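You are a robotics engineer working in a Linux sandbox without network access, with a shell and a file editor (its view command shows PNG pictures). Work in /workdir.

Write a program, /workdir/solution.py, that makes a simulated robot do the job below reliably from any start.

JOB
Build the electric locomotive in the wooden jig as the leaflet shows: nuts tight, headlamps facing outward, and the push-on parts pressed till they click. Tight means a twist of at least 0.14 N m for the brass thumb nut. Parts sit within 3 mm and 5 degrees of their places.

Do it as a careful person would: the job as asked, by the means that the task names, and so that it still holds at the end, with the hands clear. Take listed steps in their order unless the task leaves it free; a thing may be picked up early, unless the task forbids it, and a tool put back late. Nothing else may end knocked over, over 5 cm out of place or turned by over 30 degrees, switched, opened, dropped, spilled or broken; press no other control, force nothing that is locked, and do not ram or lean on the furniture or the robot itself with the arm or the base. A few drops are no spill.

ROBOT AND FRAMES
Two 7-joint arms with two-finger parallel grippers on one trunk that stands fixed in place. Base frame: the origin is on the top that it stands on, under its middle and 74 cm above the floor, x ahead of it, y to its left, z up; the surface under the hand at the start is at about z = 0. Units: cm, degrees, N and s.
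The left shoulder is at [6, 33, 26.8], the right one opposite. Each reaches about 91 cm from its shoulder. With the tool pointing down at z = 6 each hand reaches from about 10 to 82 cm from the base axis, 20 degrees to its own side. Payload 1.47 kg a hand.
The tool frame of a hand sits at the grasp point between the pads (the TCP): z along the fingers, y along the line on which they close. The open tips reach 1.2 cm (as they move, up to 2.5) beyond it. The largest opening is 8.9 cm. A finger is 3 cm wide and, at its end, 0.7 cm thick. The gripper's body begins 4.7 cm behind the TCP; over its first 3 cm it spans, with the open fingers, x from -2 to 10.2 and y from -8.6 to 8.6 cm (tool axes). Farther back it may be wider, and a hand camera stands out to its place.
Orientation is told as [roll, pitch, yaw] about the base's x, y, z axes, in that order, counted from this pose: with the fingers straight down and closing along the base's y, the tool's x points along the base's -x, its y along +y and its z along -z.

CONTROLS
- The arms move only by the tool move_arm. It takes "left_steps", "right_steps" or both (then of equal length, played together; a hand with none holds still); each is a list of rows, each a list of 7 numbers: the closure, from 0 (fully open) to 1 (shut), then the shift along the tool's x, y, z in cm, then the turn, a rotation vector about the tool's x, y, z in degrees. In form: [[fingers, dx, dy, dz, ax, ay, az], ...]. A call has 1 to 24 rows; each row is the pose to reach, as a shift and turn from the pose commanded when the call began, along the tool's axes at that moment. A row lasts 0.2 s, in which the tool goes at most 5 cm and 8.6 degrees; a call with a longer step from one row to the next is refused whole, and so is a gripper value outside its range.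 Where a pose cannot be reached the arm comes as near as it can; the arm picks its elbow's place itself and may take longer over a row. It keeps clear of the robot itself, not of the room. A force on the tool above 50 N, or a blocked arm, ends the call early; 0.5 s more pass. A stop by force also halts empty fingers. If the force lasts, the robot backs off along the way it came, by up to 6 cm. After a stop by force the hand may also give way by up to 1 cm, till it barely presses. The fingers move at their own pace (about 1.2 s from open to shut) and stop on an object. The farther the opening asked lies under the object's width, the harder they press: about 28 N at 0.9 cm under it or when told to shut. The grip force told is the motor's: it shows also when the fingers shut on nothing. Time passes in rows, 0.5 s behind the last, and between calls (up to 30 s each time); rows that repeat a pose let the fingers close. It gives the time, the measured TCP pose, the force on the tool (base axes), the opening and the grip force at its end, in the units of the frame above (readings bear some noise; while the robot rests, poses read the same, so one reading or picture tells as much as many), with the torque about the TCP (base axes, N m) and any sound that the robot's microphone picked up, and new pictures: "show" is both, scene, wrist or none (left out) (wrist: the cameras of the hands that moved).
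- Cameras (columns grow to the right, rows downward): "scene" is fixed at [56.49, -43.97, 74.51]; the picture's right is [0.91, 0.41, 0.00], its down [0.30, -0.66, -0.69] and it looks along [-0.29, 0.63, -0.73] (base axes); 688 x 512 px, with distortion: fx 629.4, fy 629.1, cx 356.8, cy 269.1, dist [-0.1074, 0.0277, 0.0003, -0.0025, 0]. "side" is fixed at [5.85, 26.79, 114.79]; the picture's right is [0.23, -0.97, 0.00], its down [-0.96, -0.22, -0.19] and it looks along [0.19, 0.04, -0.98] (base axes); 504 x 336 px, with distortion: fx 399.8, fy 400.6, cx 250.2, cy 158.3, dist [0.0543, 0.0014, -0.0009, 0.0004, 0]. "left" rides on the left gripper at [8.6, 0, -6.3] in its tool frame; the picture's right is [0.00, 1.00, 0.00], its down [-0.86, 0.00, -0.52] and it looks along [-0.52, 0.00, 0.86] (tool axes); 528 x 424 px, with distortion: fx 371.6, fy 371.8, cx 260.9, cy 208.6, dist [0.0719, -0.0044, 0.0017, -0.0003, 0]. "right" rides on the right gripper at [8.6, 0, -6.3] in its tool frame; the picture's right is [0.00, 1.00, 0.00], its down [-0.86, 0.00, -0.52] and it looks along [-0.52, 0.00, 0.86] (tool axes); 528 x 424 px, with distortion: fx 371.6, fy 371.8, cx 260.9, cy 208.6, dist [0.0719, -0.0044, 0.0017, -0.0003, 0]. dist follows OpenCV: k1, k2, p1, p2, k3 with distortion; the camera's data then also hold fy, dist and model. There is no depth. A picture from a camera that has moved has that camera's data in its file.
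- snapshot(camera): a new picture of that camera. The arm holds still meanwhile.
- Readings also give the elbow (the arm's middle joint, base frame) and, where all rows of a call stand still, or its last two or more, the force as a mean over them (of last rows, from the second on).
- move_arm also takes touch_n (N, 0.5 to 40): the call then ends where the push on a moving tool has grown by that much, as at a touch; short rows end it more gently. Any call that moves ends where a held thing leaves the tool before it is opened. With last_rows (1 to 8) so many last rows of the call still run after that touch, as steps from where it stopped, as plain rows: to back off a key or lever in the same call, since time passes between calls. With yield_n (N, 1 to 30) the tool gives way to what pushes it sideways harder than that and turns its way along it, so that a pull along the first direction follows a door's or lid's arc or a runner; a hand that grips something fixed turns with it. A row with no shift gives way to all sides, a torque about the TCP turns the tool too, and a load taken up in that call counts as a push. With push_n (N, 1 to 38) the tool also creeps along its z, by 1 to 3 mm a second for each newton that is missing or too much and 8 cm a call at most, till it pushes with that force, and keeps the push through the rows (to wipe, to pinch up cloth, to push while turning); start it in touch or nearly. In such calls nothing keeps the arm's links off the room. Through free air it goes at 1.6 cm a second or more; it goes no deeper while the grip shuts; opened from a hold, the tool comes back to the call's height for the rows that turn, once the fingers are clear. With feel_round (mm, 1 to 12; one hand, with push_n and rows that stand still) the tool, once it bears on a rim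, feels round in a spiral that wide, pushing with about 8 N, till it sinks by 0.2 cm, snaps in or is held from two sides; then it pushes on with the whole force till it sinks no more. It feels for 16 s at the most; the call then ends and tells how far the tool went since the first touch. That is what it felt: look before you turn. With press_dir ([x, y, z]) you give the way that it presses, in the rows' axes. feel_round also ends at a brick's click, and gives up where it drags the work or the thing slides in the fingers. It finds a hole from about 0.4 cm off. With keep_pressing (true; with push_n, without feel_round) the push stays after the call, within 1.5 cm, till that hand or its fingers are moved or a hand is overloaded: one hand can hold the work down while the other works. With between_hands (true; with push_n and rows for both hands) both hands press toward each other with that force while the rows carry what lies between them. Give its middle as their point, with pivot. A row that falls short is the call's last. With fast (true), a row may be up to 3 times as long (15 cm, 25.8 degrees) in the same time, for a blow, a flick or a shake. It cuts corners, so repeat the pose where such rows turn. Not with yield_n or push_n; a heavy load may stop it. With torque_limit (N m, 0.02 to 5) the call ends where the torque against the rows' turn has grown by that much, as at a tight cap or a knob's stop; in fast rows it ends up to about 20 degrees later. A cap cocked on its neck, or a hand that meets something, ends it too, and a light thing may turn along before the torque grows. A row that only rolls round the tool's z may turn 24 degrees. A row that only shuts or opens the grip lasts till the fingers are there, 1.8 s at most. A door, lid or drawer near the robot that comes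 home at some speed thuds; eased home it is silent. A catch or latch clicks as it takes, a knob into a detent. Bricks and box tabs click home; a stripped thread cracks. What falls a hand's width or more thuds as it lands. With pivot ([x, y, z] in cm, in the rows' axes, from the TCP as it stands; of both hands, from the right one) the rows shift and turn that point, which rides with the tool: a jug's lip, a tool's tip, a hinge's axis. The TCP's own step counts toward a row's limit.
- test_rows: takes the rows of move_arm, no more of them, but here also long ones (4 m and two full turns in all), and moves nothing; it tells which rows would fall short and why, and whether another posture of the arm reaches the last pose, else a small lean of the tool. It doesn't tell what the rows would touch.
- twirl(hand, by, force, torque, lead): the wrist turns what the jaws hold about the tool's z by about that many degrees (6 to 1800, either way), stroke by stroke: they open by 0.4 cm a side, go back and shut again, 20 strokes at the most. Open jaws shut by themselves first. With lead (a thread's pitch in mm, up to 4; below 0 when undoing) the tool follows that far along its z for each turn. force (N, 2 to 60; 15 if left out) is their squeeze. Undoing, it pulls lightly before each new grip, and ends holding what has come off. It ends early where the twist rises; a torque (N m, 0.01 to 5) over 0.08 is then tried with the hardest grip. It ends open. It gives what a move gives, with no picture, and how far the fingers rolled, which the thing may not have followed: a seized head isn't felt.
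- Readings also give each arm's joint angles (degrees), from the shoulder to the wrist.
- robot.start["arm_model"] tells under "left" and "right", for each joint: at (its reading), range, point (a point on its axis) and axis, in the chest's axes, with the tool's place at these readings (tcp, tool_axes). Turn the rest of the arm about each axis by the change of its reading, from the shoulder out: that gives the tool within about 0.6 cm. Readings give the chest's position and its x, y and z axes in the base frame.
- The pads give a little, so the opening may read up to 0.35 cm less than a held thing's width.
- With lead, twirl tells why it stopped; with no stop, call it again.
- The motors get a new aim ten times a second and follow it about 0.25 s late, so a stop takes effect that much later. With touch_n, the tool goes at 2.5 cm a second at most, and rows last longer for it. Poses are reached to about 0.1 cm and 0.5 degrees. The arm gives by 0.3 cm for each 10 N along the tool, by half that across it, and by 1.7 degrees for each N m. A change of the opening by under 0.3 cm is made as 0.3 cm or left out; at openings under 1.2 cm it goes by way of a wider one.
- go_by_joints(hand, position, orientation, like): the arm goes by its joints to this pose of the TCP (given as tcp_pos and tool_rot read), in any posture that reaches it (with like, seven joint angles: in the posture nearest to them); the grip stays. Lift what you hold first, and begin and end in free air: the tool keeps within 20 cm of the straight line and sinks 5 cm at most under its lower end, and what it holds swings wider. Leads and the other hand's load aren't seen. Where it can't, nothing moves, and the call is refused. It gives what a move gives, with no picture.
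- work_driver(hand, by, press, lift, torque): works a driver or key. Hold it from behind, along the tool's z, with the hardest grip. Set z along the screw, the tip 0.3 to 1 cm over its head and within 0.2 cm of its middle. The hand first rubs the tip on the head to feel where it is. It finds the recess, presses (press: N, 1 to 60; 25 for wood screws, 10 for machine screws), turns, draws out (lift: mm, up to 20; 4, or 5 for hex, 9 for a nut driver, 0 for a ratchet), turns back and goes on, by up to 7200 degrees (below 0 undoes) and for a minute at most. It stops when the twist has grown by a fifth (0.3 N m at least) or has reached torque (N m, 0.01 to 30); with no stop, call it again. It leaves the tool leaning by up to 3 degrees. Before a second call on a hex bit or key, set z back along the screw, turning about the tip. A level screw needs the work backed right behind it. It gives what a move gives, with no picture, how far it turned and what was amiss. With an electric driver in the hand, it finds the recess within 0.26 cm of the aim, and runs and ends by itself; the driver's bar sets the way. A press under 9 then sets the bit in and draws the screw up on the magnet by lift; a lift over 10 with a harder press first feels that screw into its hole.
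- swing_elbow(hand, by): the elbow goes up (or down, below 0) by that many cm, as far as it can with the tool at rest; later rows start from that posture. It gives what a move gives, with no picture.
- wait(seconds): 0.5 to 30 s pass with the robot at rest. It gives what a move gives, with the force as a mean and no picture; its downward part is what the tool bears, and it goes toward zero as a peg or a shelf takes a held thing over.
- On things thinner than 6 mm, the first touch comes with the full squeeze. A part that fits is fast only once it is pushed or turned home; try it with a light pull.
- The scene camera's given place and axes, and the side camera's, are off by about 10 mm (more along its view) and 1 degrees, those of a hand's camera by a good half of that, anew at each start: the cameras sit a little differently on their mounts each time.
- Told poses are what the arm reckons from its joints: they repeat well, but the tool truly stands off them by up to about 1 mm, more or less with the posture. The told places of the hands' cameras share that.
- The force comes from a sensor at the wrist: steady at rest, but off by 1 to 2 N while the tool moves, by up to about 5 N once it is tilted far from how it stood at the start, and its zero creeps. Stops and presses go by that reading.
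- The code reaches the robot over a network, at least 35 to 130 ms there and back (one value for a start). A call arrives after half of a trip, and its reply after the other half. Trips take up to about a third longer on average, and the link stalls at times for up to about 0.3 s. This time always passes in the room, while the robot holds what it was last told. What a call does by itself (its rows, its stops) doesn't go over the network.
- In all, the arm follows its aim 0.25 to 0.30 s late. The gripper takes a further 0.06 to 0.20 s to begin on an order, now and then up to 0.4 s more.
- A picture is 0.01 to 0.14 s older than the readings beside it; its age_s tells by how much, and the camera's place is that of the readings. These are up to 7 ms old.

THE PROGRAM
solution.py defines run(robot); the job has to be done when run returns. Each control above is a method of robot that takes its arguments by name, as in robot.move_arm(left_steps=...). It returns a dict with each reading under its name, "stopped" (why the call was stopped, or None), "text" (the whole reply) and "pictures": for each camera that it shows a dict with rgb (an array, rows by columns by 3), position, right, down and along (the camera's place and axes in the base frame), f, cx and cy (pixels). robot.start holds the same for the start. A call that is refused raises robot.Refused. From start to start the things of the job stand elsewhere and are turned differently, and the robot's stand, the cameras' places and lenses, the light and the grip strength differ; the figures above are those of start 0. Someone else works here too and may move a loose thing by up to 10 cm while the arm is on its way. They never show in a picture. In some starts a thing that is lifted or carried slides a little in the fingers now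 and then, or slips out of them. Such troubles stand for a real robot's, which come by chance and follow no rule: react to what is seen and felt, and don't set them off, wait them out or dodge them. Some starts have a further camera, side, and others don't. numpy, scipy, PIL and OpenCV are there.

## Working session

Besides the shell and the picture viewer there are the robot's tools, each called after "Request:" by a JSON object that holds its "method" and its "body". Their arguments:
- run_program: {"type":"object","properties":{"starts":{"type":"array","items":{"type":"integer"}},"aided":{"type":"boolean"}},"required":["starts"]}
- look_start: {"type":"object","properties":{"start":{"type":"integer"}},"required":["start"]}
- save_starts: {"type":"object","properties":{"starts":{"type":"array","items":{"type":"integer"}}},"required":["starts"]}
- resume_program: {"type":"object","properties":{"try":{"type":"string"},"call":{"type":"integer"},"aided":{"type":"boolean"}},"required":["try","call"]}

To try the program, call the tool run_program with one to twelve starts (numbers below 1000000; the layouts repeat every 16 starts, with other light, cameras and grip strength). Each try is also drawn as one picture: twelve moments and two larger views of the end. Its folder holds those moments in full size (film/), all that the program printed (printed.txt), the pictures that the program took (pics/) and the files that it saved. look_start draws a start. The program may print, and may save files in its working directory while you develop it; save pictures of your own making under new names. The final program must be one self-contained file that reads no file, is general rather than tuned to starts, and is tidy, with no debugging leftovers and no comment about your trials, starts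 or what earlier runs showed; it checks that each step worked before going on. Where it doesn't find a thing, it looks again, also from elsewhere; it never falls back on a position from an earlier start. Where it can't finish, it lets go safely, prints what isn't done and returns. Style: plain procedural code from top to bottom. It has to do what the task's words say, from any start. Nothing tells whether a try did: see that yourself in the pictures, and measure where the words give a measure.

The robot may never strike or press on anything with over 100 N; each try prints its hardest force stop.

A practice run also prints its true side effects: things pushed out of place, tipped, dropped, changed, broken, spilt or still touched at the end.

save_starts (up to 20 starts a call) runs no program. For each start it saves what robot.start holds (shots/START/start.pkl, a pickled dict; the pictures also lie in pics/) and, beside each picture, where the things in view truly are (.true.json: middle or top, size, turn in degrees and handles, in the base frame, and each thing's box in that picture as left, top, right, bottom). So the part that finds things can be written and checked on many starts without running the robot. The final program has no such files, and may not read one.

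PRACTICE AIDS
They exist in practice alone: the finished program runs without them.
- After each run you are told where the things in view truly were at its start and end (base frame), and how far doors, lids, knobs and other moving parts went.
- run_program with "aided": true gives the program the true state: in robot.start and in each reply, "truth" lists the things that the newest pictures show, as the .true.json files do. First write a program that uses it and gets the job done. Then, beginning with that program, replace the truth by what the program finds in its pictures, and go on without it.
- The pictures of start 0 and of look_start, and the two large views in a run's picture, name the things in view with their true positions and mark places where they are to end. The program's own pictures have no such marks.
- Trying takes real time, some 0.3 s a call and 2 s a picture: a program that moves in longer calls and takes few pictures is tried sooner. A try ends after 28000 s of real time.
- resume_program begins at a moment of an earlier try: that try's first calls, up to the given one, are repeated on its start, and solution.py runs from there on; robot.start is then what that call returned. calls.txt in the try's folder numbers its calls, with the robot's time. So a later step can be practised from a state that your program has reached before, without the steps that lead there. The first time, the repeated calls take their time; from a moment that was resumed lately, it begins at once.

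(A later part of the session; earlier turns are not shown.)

View /workdir/v/a.png

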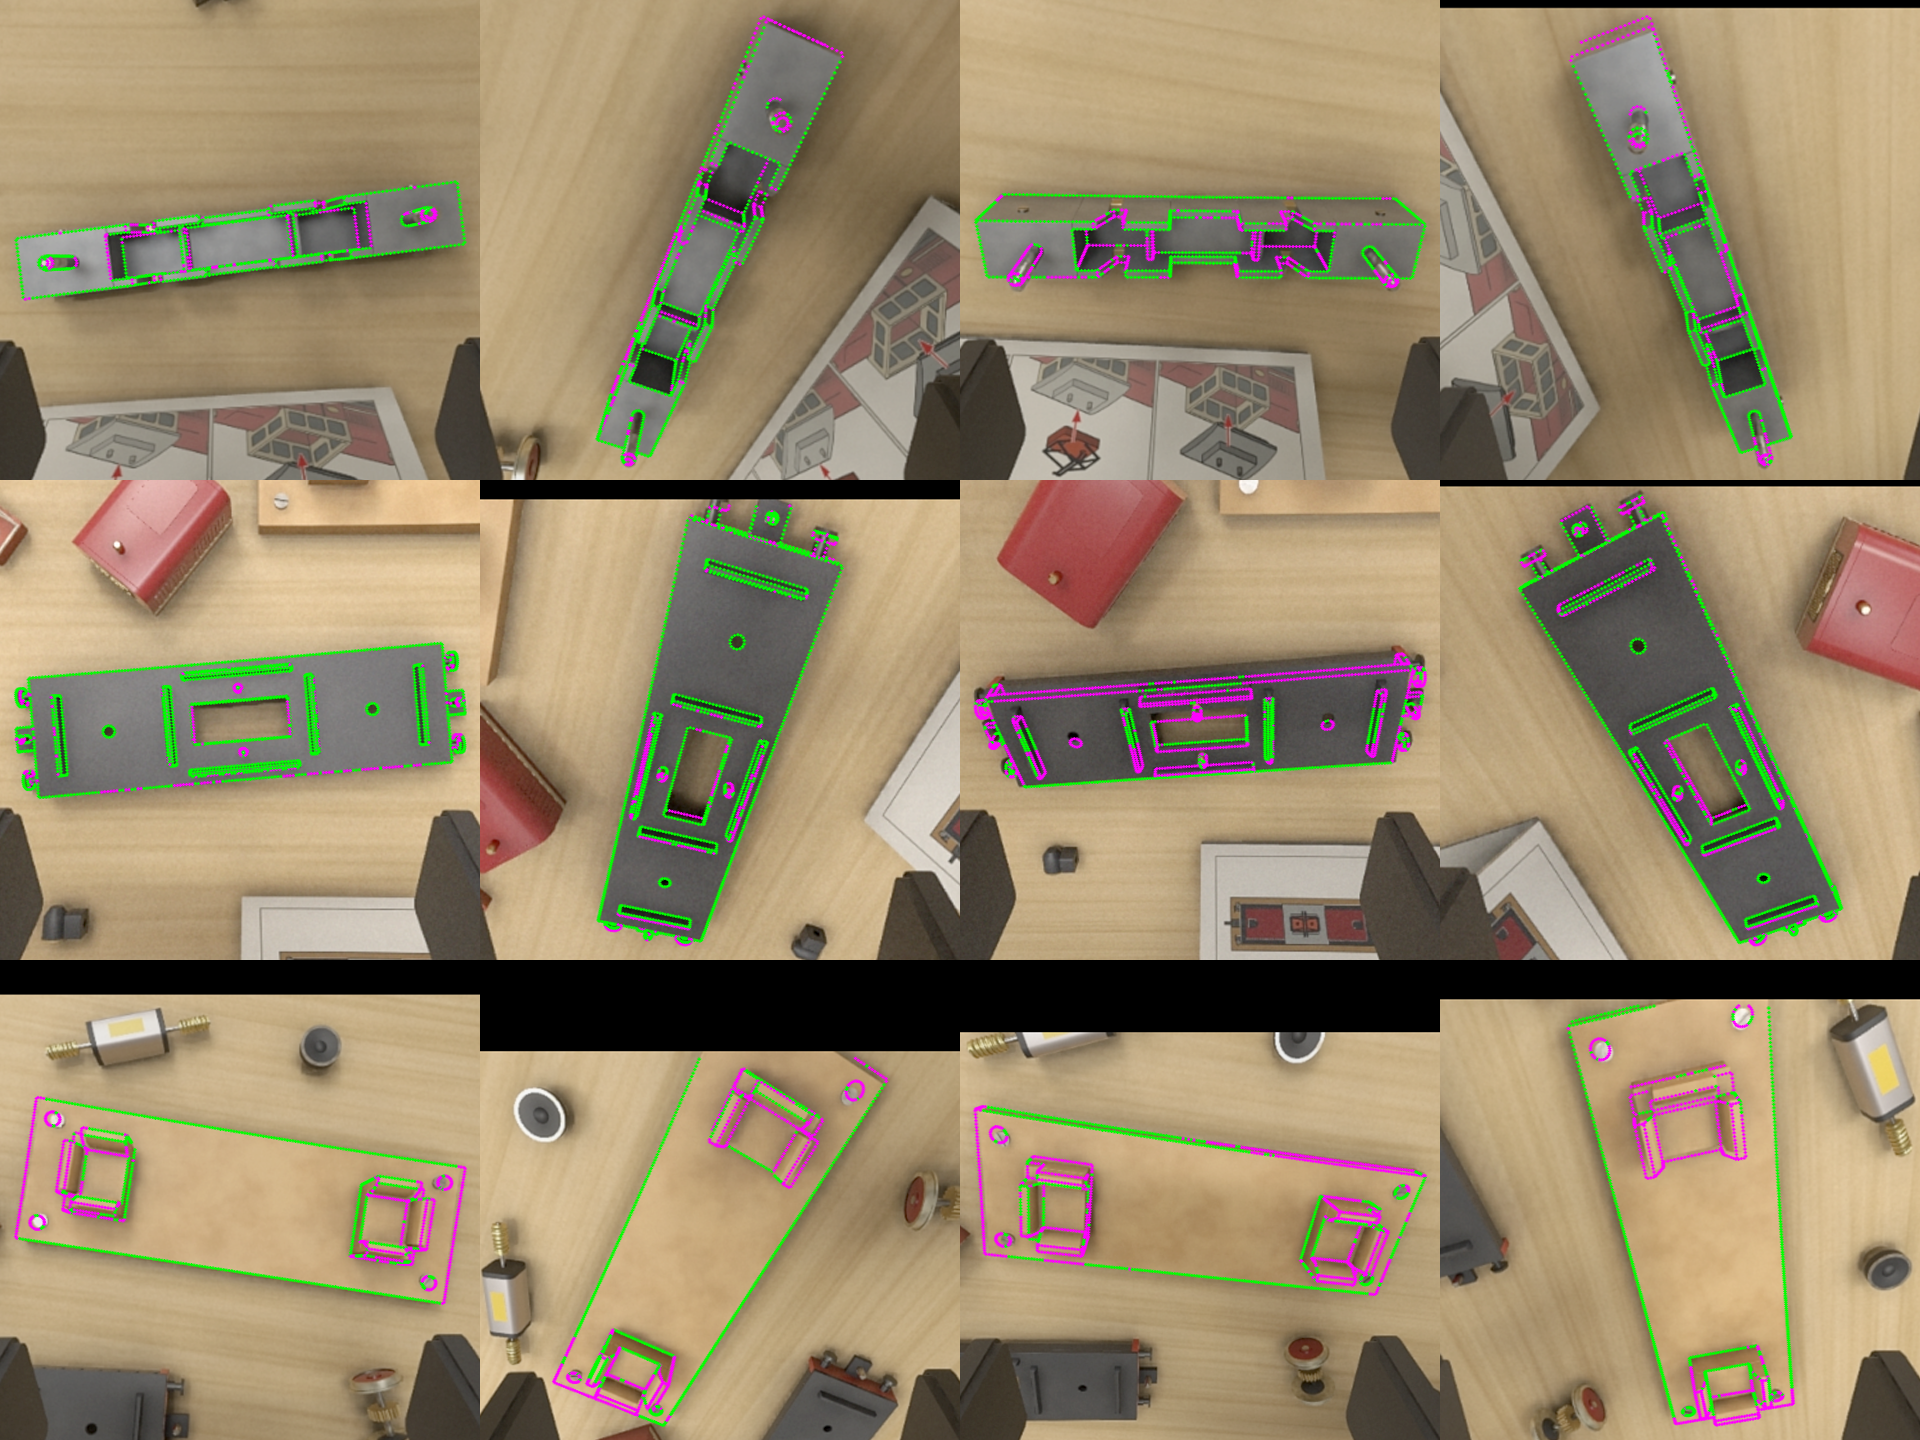

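```bash
cd /workdir && ls -la . src v | head -80 && cat src/a_base.py src/b_solid.py
```

```text
.:
total 64
drwxr-xr-x  8 agent agent 4096 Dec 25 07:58 .
drwxr-xr-x 22 root  root  4096 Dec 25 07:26 ..
-rw-r--r--  1 agent agent  952 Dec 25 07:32 cam.py
-rw-r--r--  1 agent agent 1552 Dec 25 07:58 dev.py
-rw-r--r--  1 agent agent 1586 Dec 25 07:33 lib0.py
drwxr-xr-x  2 agent agent 4096 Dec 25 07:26 pics
-rw-r--r--  1 agent agent 1234 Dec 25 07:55 rect.py
drwxr-xr-x 13 agent agent 4096 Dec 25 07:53 runs
drwxr-xr-x 18 agent agent 4096 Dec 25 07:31 shots
-rw-r--r--  1 agent agent 5682 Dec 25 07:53 solution.py
drwxr-xr-x  2 agent agent 4096 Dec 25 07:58 src
drwxr-xr-x  3 agent agent 4096 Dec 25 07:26 start0
-rw-r--r--  1 agent agent  993 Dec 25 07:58 t.py
drwxr-xr-x  2 agent agent 4096 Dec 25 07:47 v

src:
total 40
drwxr-xr-x 2 agent agent 4096 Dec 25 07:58 .
drwxr-xr-x 8 agent agent 4096 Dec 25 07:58 ..
-rw-r--r-- 1 agent agent 1885 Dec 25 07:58 a_base.py
-rw-r--r-- 1 agent agent 6793 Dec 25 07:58 b_solid.py
-rw-r--r-- 1 agent agent  114 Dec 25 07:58 c_models.py
-rw-r--r-- 1 agent agent 2245 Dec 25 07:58 c_parts.py
-rw-r--r-- 1 agent agent 7856 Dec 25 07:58 d_fit.py
-rw-r--r-- 1 agent agent 3894 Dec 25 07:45 k0.py

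v:
total 40488
drwxr-xr-x 2 agent agent    4096 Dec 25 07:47 .
drwxr-xr-x 8 agent agent    4096 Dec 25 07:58 ..
-rw-r--r-- 1 agent agent 3497796 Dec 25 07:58 a.png
-rw-r--r-- 1 agent agent 4203739 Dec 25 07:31 lay_a.png
-rw-r--r-- 1 agent agent 4113130 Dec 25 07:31 lay_b.png
-rw-r--r-- 1 agent agent 4307894 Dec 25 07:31 lay_c.png
-rw-r--r-- 1 agent agent 4168035 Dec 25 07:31 lay_d.png
-rw-r--r-- 1 agent agent 2991914 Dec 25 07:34 leaf0.png
-rw-r--r-- 1 agent agent 3120668 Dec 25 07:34 leaf1.png
-rw-r--r-- 1 agent agent 2704305 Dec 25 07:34 leaf2.png
-rw-r--r-- 1 agent agent 1449009 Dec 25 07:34 leaf_all.png
-rw-r--r-- 1 agent agent 4063709 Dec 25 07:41 p_a.png
-rw-r--r-- 1 agent agent 2728993 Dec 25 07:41 p_b.png
-rw-r--r-- 1 agent agent 4078024 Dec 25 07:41 p_c.png
"""Builds the model locomotive of the leaflet in its wooden jig.

The hand cameras map the table and are calibrated on the jig. Every part is then located by fitting a
geometric model to the pictures, picked up, checked in the hand, put on by feel and checked in its seat.
Units are cm, degrees and N. A pose is a 4 x 4 matrix.
"""
import cv2
import numpy as np
from scipy.spatial.transform import Rotation

HANDS = ("left", "right")
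DOWN = np.diag([-1.0, 1.0, -1.0])
UP = np.array([0.0, 0.0, 1.0])
inv = np.linalg.inv
norm = np.linalg.norm
state = {}


# ---------------------------------------------------------------- poses

def pose(position=(0, 0, 0), turn=(0, 0, 0)):
    """A pose from a position and a rotation vector."""
    T = np.eye(4)
    T[:3, :3] = Rotation.from_rotvec(turn, degrees=True).as_matrix()
    T[:3, 3] = position
    return T


def flat(x, y, z=0.0, yaw=0.0):
    return pose((x, y, z), (0, 0, yaw))


def raised(T, height):
    return flat(0, 0, height) @ T


def tool(position, yaw, tilt=0.0):
    """A hand pose with the fingers down; a positive tilt leans the wrist away from the camera."""
    T = flat(*position, yaw) @ pose(turn=(0, tilt, 0))
    T[:3, :3] = T[:3, :3] @ DOWN
    return T


def apply(T, points):
    return np.asarray(points) @ T[:3, :3].T + T[:3, 3]


def gap(A, B):
    """Shift and rotation vector from pose A to pose B, in the axes of A."""
    D = inv(A) @ B
    return np.r_[D[:3, 3], Rotation.from_matrix(D[:3, :3]).as_rotvec(degrees=True)]


def yaw_of(T):
    """The turn about the vertical of a hand or of an upright part."""
    return np.degrees(np.arctan2(-T[..., 0, 1], T[..., 1, 1]))


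def lean_of(T):
    return np.degrees(np.arccos(np.clip(T[2, 2], -1, 1)))


def wrap(angle, period=360):
    return (angle + period / 2) % period - period / 2


def unit(v):
    return v / (norm(v, axis=-1, keepdims=True) + 1e-12)


# ---------------------------------------------------------------- solid models

def bar(axis, outline, start, end, paint, taper=1.0):
    """A convex solid: an outline in the two other axes, drawn out along one. With no length it is a mark."""
    outline = np.array(outline, float)
    top = outline.mean(0) + (outline - outline.mean(0)) * taper
    k = "xyz".index(axis)
    mark = start == end
    start -= 0.004 * np.sign(end) * mark
    return [(np.insert(outline, k, start, axis=1), np.insert(top, k, end, axis=1), paint, mark)]


def rectangle(u0, u1, v0, v1):
    return [(u0, v0), (u1, v0), (u1, v1), (u0, v1)]


def box(x0, x1, y0, y1, z0, z1, paint):
    return bar("z", rectangle(x0, x1, y0, y1), z0, z1, paint)


def arc(u, v, radius, first, last, count):
    a = np.radians(np.linspace(first, last, count))
    return list(zip(u + radius * np.cos(a), v + radius * np.sin(a)))


def rod(axis, u, v, radius, start, end, paint, taper=1.0):
    sides = 28 if radius > 0.6 else 14
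    return bar(axis, arc(u, v, radius, 0, 360, sides + 1)[:-1], start, end, paint, taper)


def pin(x, y, radius, foot, top, paint):
    return rod("z", x, y, radius, foot, top - 0.15, paint) + rod("z", x, y, radius, top - 0.15, top, paint, 0.6)


def mirrored(axes, solids):
    for axis in axes:
        flip = np.where(np.arange(3) == "xyz".index(axis), -1, 1)
        solids = solids + [(low * flip, high * flip, paint, mark) for low, high, paint, mark in solids]
    return solids


def depths(model, points):
    """How far each point lies outside each solid of a model (below 0 inside)."""
    return np.maximum.reduceat(points @ model["normals"].T - model["levels"], model["firsts"], axis=1)


def build_model(solids, spacing=0.15):
    """Face planes, points along the edges and points on the surface of a set of convex solids."""
    normals, levels, firsts, edges, skin = [], [], [], [], []
    for number, (low, high, paint, mark) in enumerate(solids):
        n = len(low)
        middle = (low + high).mean(0) / 2
        faces = [np.array([low[i], low[(i + 1) % n], high[(i + 1) % n], high[i]]) for i in range(n)] + [low, high]
        centres = np.array([face.mean(0) for face in faces])
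        areas = np.array([np.cross(face, np.roll(face, -1, 0)).sum(0) / 2 for face in faces])
        out = unit(areas) * np.sign(((centres - middle) * areas).sum(1, keepdims=True))
        firsts.append(len(normals))
        normals += list(out)
        levels += list((out * centres).sum(1))
        lines = [(high[i], high[(i + 1) % n], i, n + 1) for i in range(n)]
        if not mark:
            lines += [(low[i], low[(i + 1) % n], i, n) for i in range(n)]
            lines += [(low[i], high[i], i, (i - 1) % n) for i in range(n)]
        for a, b, f, g in lines:
            count = int(np.ceil(norm(b - a) / spacing))
            along = unit(b - a)
            inward = [unit(centres[k] - a - along * ((centres[k] - a) @ along)) for k in (f, g)]
            facts = np.r_[along, out[n + 1 if mark else f], out[g], inward[0], inward[1], number, norm(b - a) / count]
            edges += [np.r_[a + (b - a) * (k + 0.5) / count, facts] for k in range(count)]
        for k in [n + 1] if mark else range(n + 2):
            face = faces[k]
            count = max(1, int(norm(areas[k]) / (1.5 * spacing) ** 2))
            fans = np.cumsum(norm(np.cross(face - centres[k], np.roll(face, -1, 0) - centres[k]), axis=1))
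            u, v = (np.arange(count) + 0.5) / count, (np.arange(count) * 0.618 + 0.45) % 1
            i = np.searchsorted(fans, u * fans[-1])
            w = ((u * fans[-1] - np.r_[0, fans][i]) / np.diff(np.r_[0, fans])[i])[:, None]
            rim = face[i] * (1 - w) + face[(i + 1) % len(face)] * w
            points = centres[k] + (rim - centres[k]) * np.sqrt(v)[:, None]
            skin.append(np.c_[points, np.tile(np.r_[out[k], number, norm(areas[k]) / count], (count, 1))])
    corners = [np.vstack(solid[:2]) for solid in solids]
    model = dict(normals=np.array(normals), levels=np.array(levels), firsts=np.array(firsts), corners=corners,
                 paints=np.array([solid[2] for solid in solids]), marks=np.array([solid[3] for solid in solids]),
                 low=np.vstack(corners).min(0), high=np.vstack(corners).max(0))
    edges, skin = np.array(edges), np.vstack(skin)
    owner = edges[:, 18].astype(int)
    others = (np.arange(len(solids)) != owner[:, None]) & ~model["marks"]
    alike = model["paints"] == model["paints"][owner][:, None]
    real, bare = model["marks"][owner], []
    for out, inward in ((edges[:, 6:9], edges[:, 12:15]), (edges[:, 9:12], edges[:, 15:18])):
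        def within(rise, run):
            return (depths(model, edges[:, :3] + 0.012 * out * rise + 0.03 * inward * run) < 0) & others
        bare.append(~within(1, 1).any(1))
        real = real | bare[-1] & ((~(within(-1, -1) & alike).any(1)) | within(1, -1).any(1))
    sharp = ((edges[:, 6:9] * edges[:, 9:12]).sum(1) < 0.85) | model["marks"][owner]
    edges[~bare[0], 6:9], edges[~bare[1], 9:12] = edges[~bare[0], 9:12], edges[~bare[1], 6:9]
    edges = edges[real]
    model.update(edge=edges[:, :3], along=edges[:, 3:6], side_a=edges[:, 6:9], side_b=edges[:, 9:12],
                 owner=owner[real], length=edges[:, 19], sharp=sharp[real])
    owner = skin[:, 6].astype(int)
    covering = np.where(model["marks"], np.arange(len(solids)) > owner[:, None], np.arange(len(solids)) != owner[:, None])
    under = depths(model, skin[:, :3] + 0.003 * skin[:, 3:6]) < np.where(model["marks"], 0.02, 0)
    skin = skin[~(under & covering).any(1)]
    model.update(skin=skin[:, :3], facing=skin[:, 3:6], skin_owner=skin[:, 6].astype(int), area=skin[:, 7])
    return model


def hidden(model, points, eye, owner=None):
    """Which points a model hides from an eye, all in the model's axes."""
    ray = eye - points
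    start = points + 0.03 * unit(ray)
    with np.errstate(divide="ignore", invalid="ignore"):
        a, b = (model["low"] - start) / ray, (model["high"] - start) / ray
    near = np.minimum(a, b).max(1).clip(0) < np.maximum(a, b).min(1).clip(None, 1)
    normals, levels = model["normals"].astype(np.float32), model["levels"].astype(np.float32)
    here = start[near].astype(np.float32) @ normals.T - levels
    there = normals @ eye.astype(np.float32) - levels
    with np.errstate(divide="ignore", invalid="ignore"):
        cross = here / (here - there)
    enter = np.maximum.reduceat(np.where(here > 0, np.where(there > 0, 2, cross), 0), model["firsts"], axis=1)
    leave = np.minimum.reduceat(np.where((here <= 0) & (there > 0), cross, 1), model["firsts"], axis=1)
    hit = (enter < leave) & ~model["marks"]
    if owner is not None:
        hit[np.arange(len(hit)), owner[near]] = False
    near[near] = hit.any(1)
    return near
```

```bash
cd /workdir && cat src/c_parts.py src/c_models.py src/d_fit.py dev.py
```

```text
# ---------------------------------------------------------------- the parts
# Each stands upright on z = 0 with x along the locomotive; bonnet, coupling and lamp face +x.

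def shape_finger():
    return (box(-1.55, 1.55, -0.03, 0.75, -4.0, 0.05, "black") + box(-1.0, 1.0, 0.75, 1.45, -5.0, -1.0, "black"))


def shape_jig():
    cheek = [(1.25, 2.5), (2.0, 2.5), (2.0, 3.9), (1.65, 3.9), (1.25, 3.1)]
    stop = [(8.45, 2.5), (9.2, 2.5), (9.2, 3.9), (8.85, 3.9), (8.45, 3.1)]
    return (box(-11.8, 11.8, -3.8, 3.8, 0, 1.2, "beech")
            + mirrored("x", box(6.3, 9.2, -2.0, 2.0, 1.2, 2.5, "beech") + bar("y", stop, -1.251, 1.251, "beech"))
            + mirrored("xy", bar("x", cheek, 6.3, 8.451, "beech") + rod("z", 10.8, 2.8, 0.38, 1.25, 1.25, "steel")))


def shape_chassis():
    inner = [(1.35, 1.7), (3.1, 1.7), (3.1, 3.0), (1.35, 3.0)]
    outer = [(3.6, 1.7), (5.0, 1.7), (5.0, 3.0), (4.2, 3.0)]
    return (box(-5.0, 5.0, -0.88, 0.88, 0, 0.6, "grey") + box(-2.1, 2.1, -0.88, 0.88, 0.6, 1.3, "grey")
            + mirrored("y", box(-5.0, 5.0, 0.88, 1.17, 0, 1.7, "grey"))
            + mirrored("xy", bar("y", inner, 0.88, 1.17, "grey") + bar("y", outer, 0.88, 1.17, "grey"))
            + mirrored("x", box(5.0, 8.4, -1.17, 1.17, 0, 3.0, "grey") + box(2.1, 2.3, -0.88, 0.88, 0.6, 2.0, "grey")
                       + pin(6.45, 0, 0.24, 3.0, 5.5, "steel")))


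def shape_footplate():
    end = (box(2.4, 10.05, -2.9, 2.9, 0.9, 1.45, "black") + rod("z", 6.45, 0, 0.29, 1.45, 1.45, "hole")
           + bar("y", [(3.3, 1.45), (3.7, 1.45), (3.58, 1.9), (3.42, 1.9)], -1.92, 1.92, "black")
           + bar("y", [(8.6, 1.45), (9.0, 1.45), (8.88, 1.9), (8.72, 1.9)], -1.92, 1.92, "black")
           + box(9.75, 10.05, -2.9, 2.9, 0, 0.9, "red") + box(10.05, 11.3, -0.6, 0.6, 0.05, 0.4, "black")
           + pin(10.8, 0, 0.18, 0.4, 1.3, "steel"))
    side = (box(-2.4, 2.4, 1.0, 2.9, 0.9, 1.45, "black") + pin(0, 1.55, 0.181, 1.45, 2.2, "brass")
            + bar("x", [(2.2, 1.45), (2.55, 1.45), (2.45, 1.9), (2.3, 1.9)], -2.65, 2.65, "black"))
    buffer = rod("x", 2.05, 0.8, 0.2, 10.05, 10.6, "black") + rod("x", 2.05, 0.8, 0.45, 10.6, 10.8, "black")
    return mirrored("x", end) + mirrored("y", side) + mirrored("xy", buffer)


MODELS = {name[6:]: build_model(make()) for name, make in list(globals().items()) if name.startswith("shape_")}


# ---------------------------------------------------------------- fitting models to pictures

MOUNT = np.array([[0, -0.8567, -0.5158, 8.62], [1, 0, 0, 0], [0, -0.5158, 0.8567, -6.25], [0, 0, 0, 1]])


def make_view(hand, picture, opening):
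    told = np.eye(4)
    told[:3, :3] = Rotation.from_matrix(np.array([picture[k] for k in ("right", "down", "along")]).T).as_matrix()
    told[:3, 3] = picture["position"]
    return dict(hand=hand, rgb=np.ascontiguousarray(picture["rgb"], np.uint8), told=told, tool=told @ inv(MOUNT),
                opening=opening, focal=np.array([picture["f"], picture.get("fy", picture["f"])]),
                centre=np.array([picture["cx"], picture["cy"]]), dist=np.array(picture.get("dist", np.zeros(5)), float))


def camera(view):
    return view["told"] @ state["mount"][view["hand"]]


def project(view, points):
    """Pixels of points in the base frame; those behind or far beside the camera land outside the picture."""
    q = apply(inv(camera(view)), points)
    x, y = (np.clip(q[..., k] / np.maximum(q[..., 2], 1e-3), -1.5, 1.5) for k in (0, 1))
    k1, k2, p1, p2, k3 = view["dist"]
    r = x * x + y * y
    stretch = 1 + r * (k1 + r * (k2 + r * k3))
    u = x * stretch + 2 * p1 * x * y + p2 * (r + 2 * x * x)
    v = y * stretch + 2 * p2 * x * y + p1 * (r + 2 * y * y)
    return np.stack([u, v], -1) * view["focal"] + view["centre"]


def ground(view, pixels, height=0.0):
    """Where the rays through pixels meet a level plane."""
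    lens = np.eye(3)
    lens[[0, 1], [0, 1]], lens[:2, 2] = view["focal"], view["centre"]
    xy = cv2.undistortPoints(np.array(pixels, float).reshape(-1, 1, 2), lens, view["dist"]).reshape(-1, 2)
    C = camera(view)
    rays = np.c_[xy, np.ones(len(xy))] @ C[:3, :3].T
    return C[:3, 3] + rays * ((height - C[2, 3]) / np.minimum(rays[:, 2:], -1e-3))


def inside(view, pixels, margin=2):
    return ((pixels > margin) & (pixels < np.array(view["rgb"].shape[1::-1]) - 1 - margin)).all(-1)


def sample(image, pixels):
    grid = pixels.astype(np.float32).reshape(-1, pixels.shape[-2], 2)
    found = cv2.remap(image, grid, None, cv2.INTER_LINEAR, borderMode=cv2.BORDER_REPLICATE)
    return found.reshape(pixels.shape[:-1] + image.shape[2:])


def tip_depth(opening):
    """How far the fingertips reach beyond the TCP."""
    return np.sqrt(5.5 ** 2 - (opening / 2 - 0.9) ** 2) - 3.0


def finger_poses(view):
    shift = (0, view["opening"] / 2, tip_depth(view["opening"]))
    return [view["tool"] @ flat(0, 0, 0, yaw) @ pose(shift) for yaw in (0, 180)]


def in_sight(view, points, blockers):
    """Which points in the base frame lie in the picture, behind neither the fingers nor other things."""
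    eye = camera(view)[:3, 3]
    seen = inside(view, project(view, points), 4)
    for kind, T in list(blockers) + [("finger", F) for F in finger_poses(view)]:
        back = inv(T)
        seen[seen] = ~hidden(MODELS[kind], apply(back, points[seen]), apply(back, eye))
    return seen


def thinned(chosen, most):
    return chosen[np.linspace(0, len(chosen) - 1, most).astype(int)] if len(chosen) > most else chosen


def visible_edges(view, model, T, blockers=(), most=900):
    eye = apply(inv(T), camera(view)[:3, 3])
    ray = unit(eye - model["edge"])
    a, b = (model["side_a"] * ray).sum(1), (model["side_b"] * ray).sum(1)
    facing = np.where(model["sharp"], (a > 0) | (b > 0), a * b < 0) & (np.abs((model["along"] * ray).sum(1)) < 0.96)
    chosen = thinned(np.flatnonzero(facing), most)
    chosen = chosen[in_sight(view, apply(T, model["edge"][chosen]), blockers)]
    return chosen[~hidden(model, model["edge"][chosen], eye, model["owner"][chosen])]


def contrast(view):
    """The picture as brightness and two strengthened colour differences."""
    if "contrast" not in view:
        mix = np.array([[0.4, 0.45, 0.15], [1.3, -1.3, 0], [0, 0.9, -0.9]], np.float32)
        image = cv2.transform(view["rgb"].astype(np.float32), mix)
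        image[..., 1:] = cv2.GaussianBlur(image[..., 1:], (0, 0), 0.7)
        view["contrast"] = image
    return view["contrast"]


def edge_offsets(view, points, along, reach):
    """Searches across edges: the distance in pixels to the likeliest step, its strength and the way across."""
    pixels = project(view, points)
    tangent = unit(project(view, points + 0.02 * along) - pixels)
    across = np.c_[-tangent[:, 1], tangent[:, 0]]
    steps = np.arange(-reach - 1.5, reach + 1.6, 0.5)
    line = pixels[:, None] + steps[:, None] * across[:, None]
    profile = sum(sample(contrast(view), line + side * tangent[:, None]) for side in (-1.2, 0, 1.2)) / 3
    slope = norm(profile[:, 3:] - profile[:, :-3], axis=2)
    before, peak, after = slope[:, :-2], slope[:, 1:-1], slope[:, 2:]
    spot = steps[2:-3] + 0.25 + 0.25 * (after - before) / np.maximum(2 * peak - before - after, 1e-3)
    strength = peak / (profile[:, 2:-3, 0] + 45)
    merit = np.where((peak >= before) & (peak > after), np.minimum(strength, 0.2) * np.exp(-(spot / reach) ** 2), 0)
    best = np.arange(len(points)), merit.argmax(1)
    found = merit[best] > 0
    return np.where(found, spot[best], reach), strength[best] * found, across


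def pixel_rates(view, points, across, frame):
    """Pixels that points move across their edges for each cm and degree that they move in the axes of a frame."""
    C = camera(view)
    q = apply(inv(C), points)
    n = across * view["focal"] / q[:, 2:]
    rate = np.c_[n, -(n * q[:, :2]).sum(1) / q[:, 2]] @ C[:3, :3].T @ frame[:3, :3]
    return np.c_[rate, np.radians(np.cross(apply(inv(frame), points), rate))]


def trust(strength):
    return np.clip((strength - 0.03) / 0.07, 0, 1)


def solve_robustly(rates, offsets, weights, reach, stiffness, away):
    """The step that fits most edges, held by a spring towards where the estimate began; and its information."""
    step = np.zeros(rates.shape[1])
    for scale in (reach, reach / 2, reach / 3, reach / 4):
        w = weights / (1 + ((offsets - rates @ step) / max(scale, 0.35)) ** 2) ** 2
        information = rates.T @ (rates * w[:, None]) + stiffness
        step = np.linalg.solve(information, rates.T @ (w * offsets) - stiffness @ away)
    return step, information


def refine(kind, T, views, spread, reaches=(4, 2.5, 1.5, 1.5), blockers=(), most=900, axes=None):
    """Fits a model's edges to views. spread is how far it may shift and turn, along upright axes by default.

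    Returns the pose, the share of the visible edges that the pictures show, and the standard errors.
    """
    model = MODELS[kind]
    frame = np.eye(4)
    frame[:3, :3] = np.eye(3) if axes is None else axes[:3, :3]
    stiffness, away = np.diag(1 / np.array(spread, float) ** 2), np.zeros(6)
    for turn, reach in enumerate(reaches):
        if turn in (0, len(reaches) - 2):
            chosen = [visible_edges(view, model, T, blockers, most) for view in views]
        frame[:3, 3] = apply(T, (model["low"] + model["high"]) / 2)
        rows = []
        for view, i in zip(views, chosen):
            if len(i) > 5:
                points = apply(T, model["edge"][i])
                offsets, strength, across = edge_offsets(view, points, model["along"][i] @ T[:3, :3].T, reach)
                rows.append(np.c_[pixel_rates(view, points, across, frame), offsets, trust(strength),
                                  model["length"][i] / model["length"][i].mean()])
        if not rows:
            return T, 0.0, np.array(spread, float)
        rows = np.vstack(rows)
        step, information = solve_robustly(rows[:, :6], rows[:, 6], rows[:, 7] * rows[:, 8], reach, stiffness, away)
        away += step
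        T = frame @ pose(step[:3], step[3:]) @ inv(frame) @ T
    match = np.average(rows[:, 7] * np.exp(-((rows[:, 6] - rows[:, :6] @ step) / 0.9) ** 2), weights=rows[:, 8])
    return T, match, np.sqrt(np.diag(inv(information)))

import pickle, ast, re, time, sys, glob, json, os
for f in ('a_base','b_solid','c_parts','c_models','d_fit'): exec(open(f'/workdir/src/{f}.py').read())
state['mount']={h:np.eye(4) for h in HANDS}
def load_log(p):
    return [dict(make_view(h,r['pictures'][h],r[h+'_opening']),name=n) for h,n,r in pickle.load(open(p,'rb'))]
def overlay(view,items,N=480,pad=1.15,blockers=(),centre=None,half=None,gamma=.7,raw=False):
    pts=np.vstack([project(view,apply(T,np.vstack(MODELS[k]['corners']))) for k,T in items]) if centre is None else None
    c=(pts.min(0)+pts.max(0))/2 if centre is None else np.array(centre); w=(pts.max(0)-pts.min(0)).max()/2*pad+3 if half is None else half
    k=N/2/w; M=np.array([[k,0,N/2-k*c[0]],[0,k,N/2-k*c[1]]])
    im=cv2.warpAffine(view['rgb'][:,:,::-1],M,(N,N),flags=cv2.INTER_CUBIC); im=(255*(im/255.)**gamma).astype(np.uint8)
    if raw: return im
    for kind,T in items:
        m=MODELS[kind]; i=visible_edges(view,m,T,[b for b in list(items)+list(blockers) if b[1] is not T],5000)
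        if len(i)==0: continue
        P=apply(T,m['edge'][i]); A=m['along'][i]@T[:3,:3].T
        o,s,_=edge_offsets(view,P,A,1.5); g=trust(s)*np.exp(-(o/.9)**2)
        for p,q in zip(project(view,P)@M[:,:2].T+M[:,2],g):
            cv2.circle(im,(int(p[0]*8),int(p[1]*8)),8,(0,255,0) if q>.4 else (255,0,255),-1,cv2.LINE_AA,3)
    return im
def sheet(ims,cols,path='v/a.png'):
    ims=list(ims)
    while len(ims)%cols: ims.append(ims[0]*0)
    cv2.imwrite(path,np.vstack([np.hstack(ims[i:i+cols]) for i in range(0,len(ims),cols)]))
```

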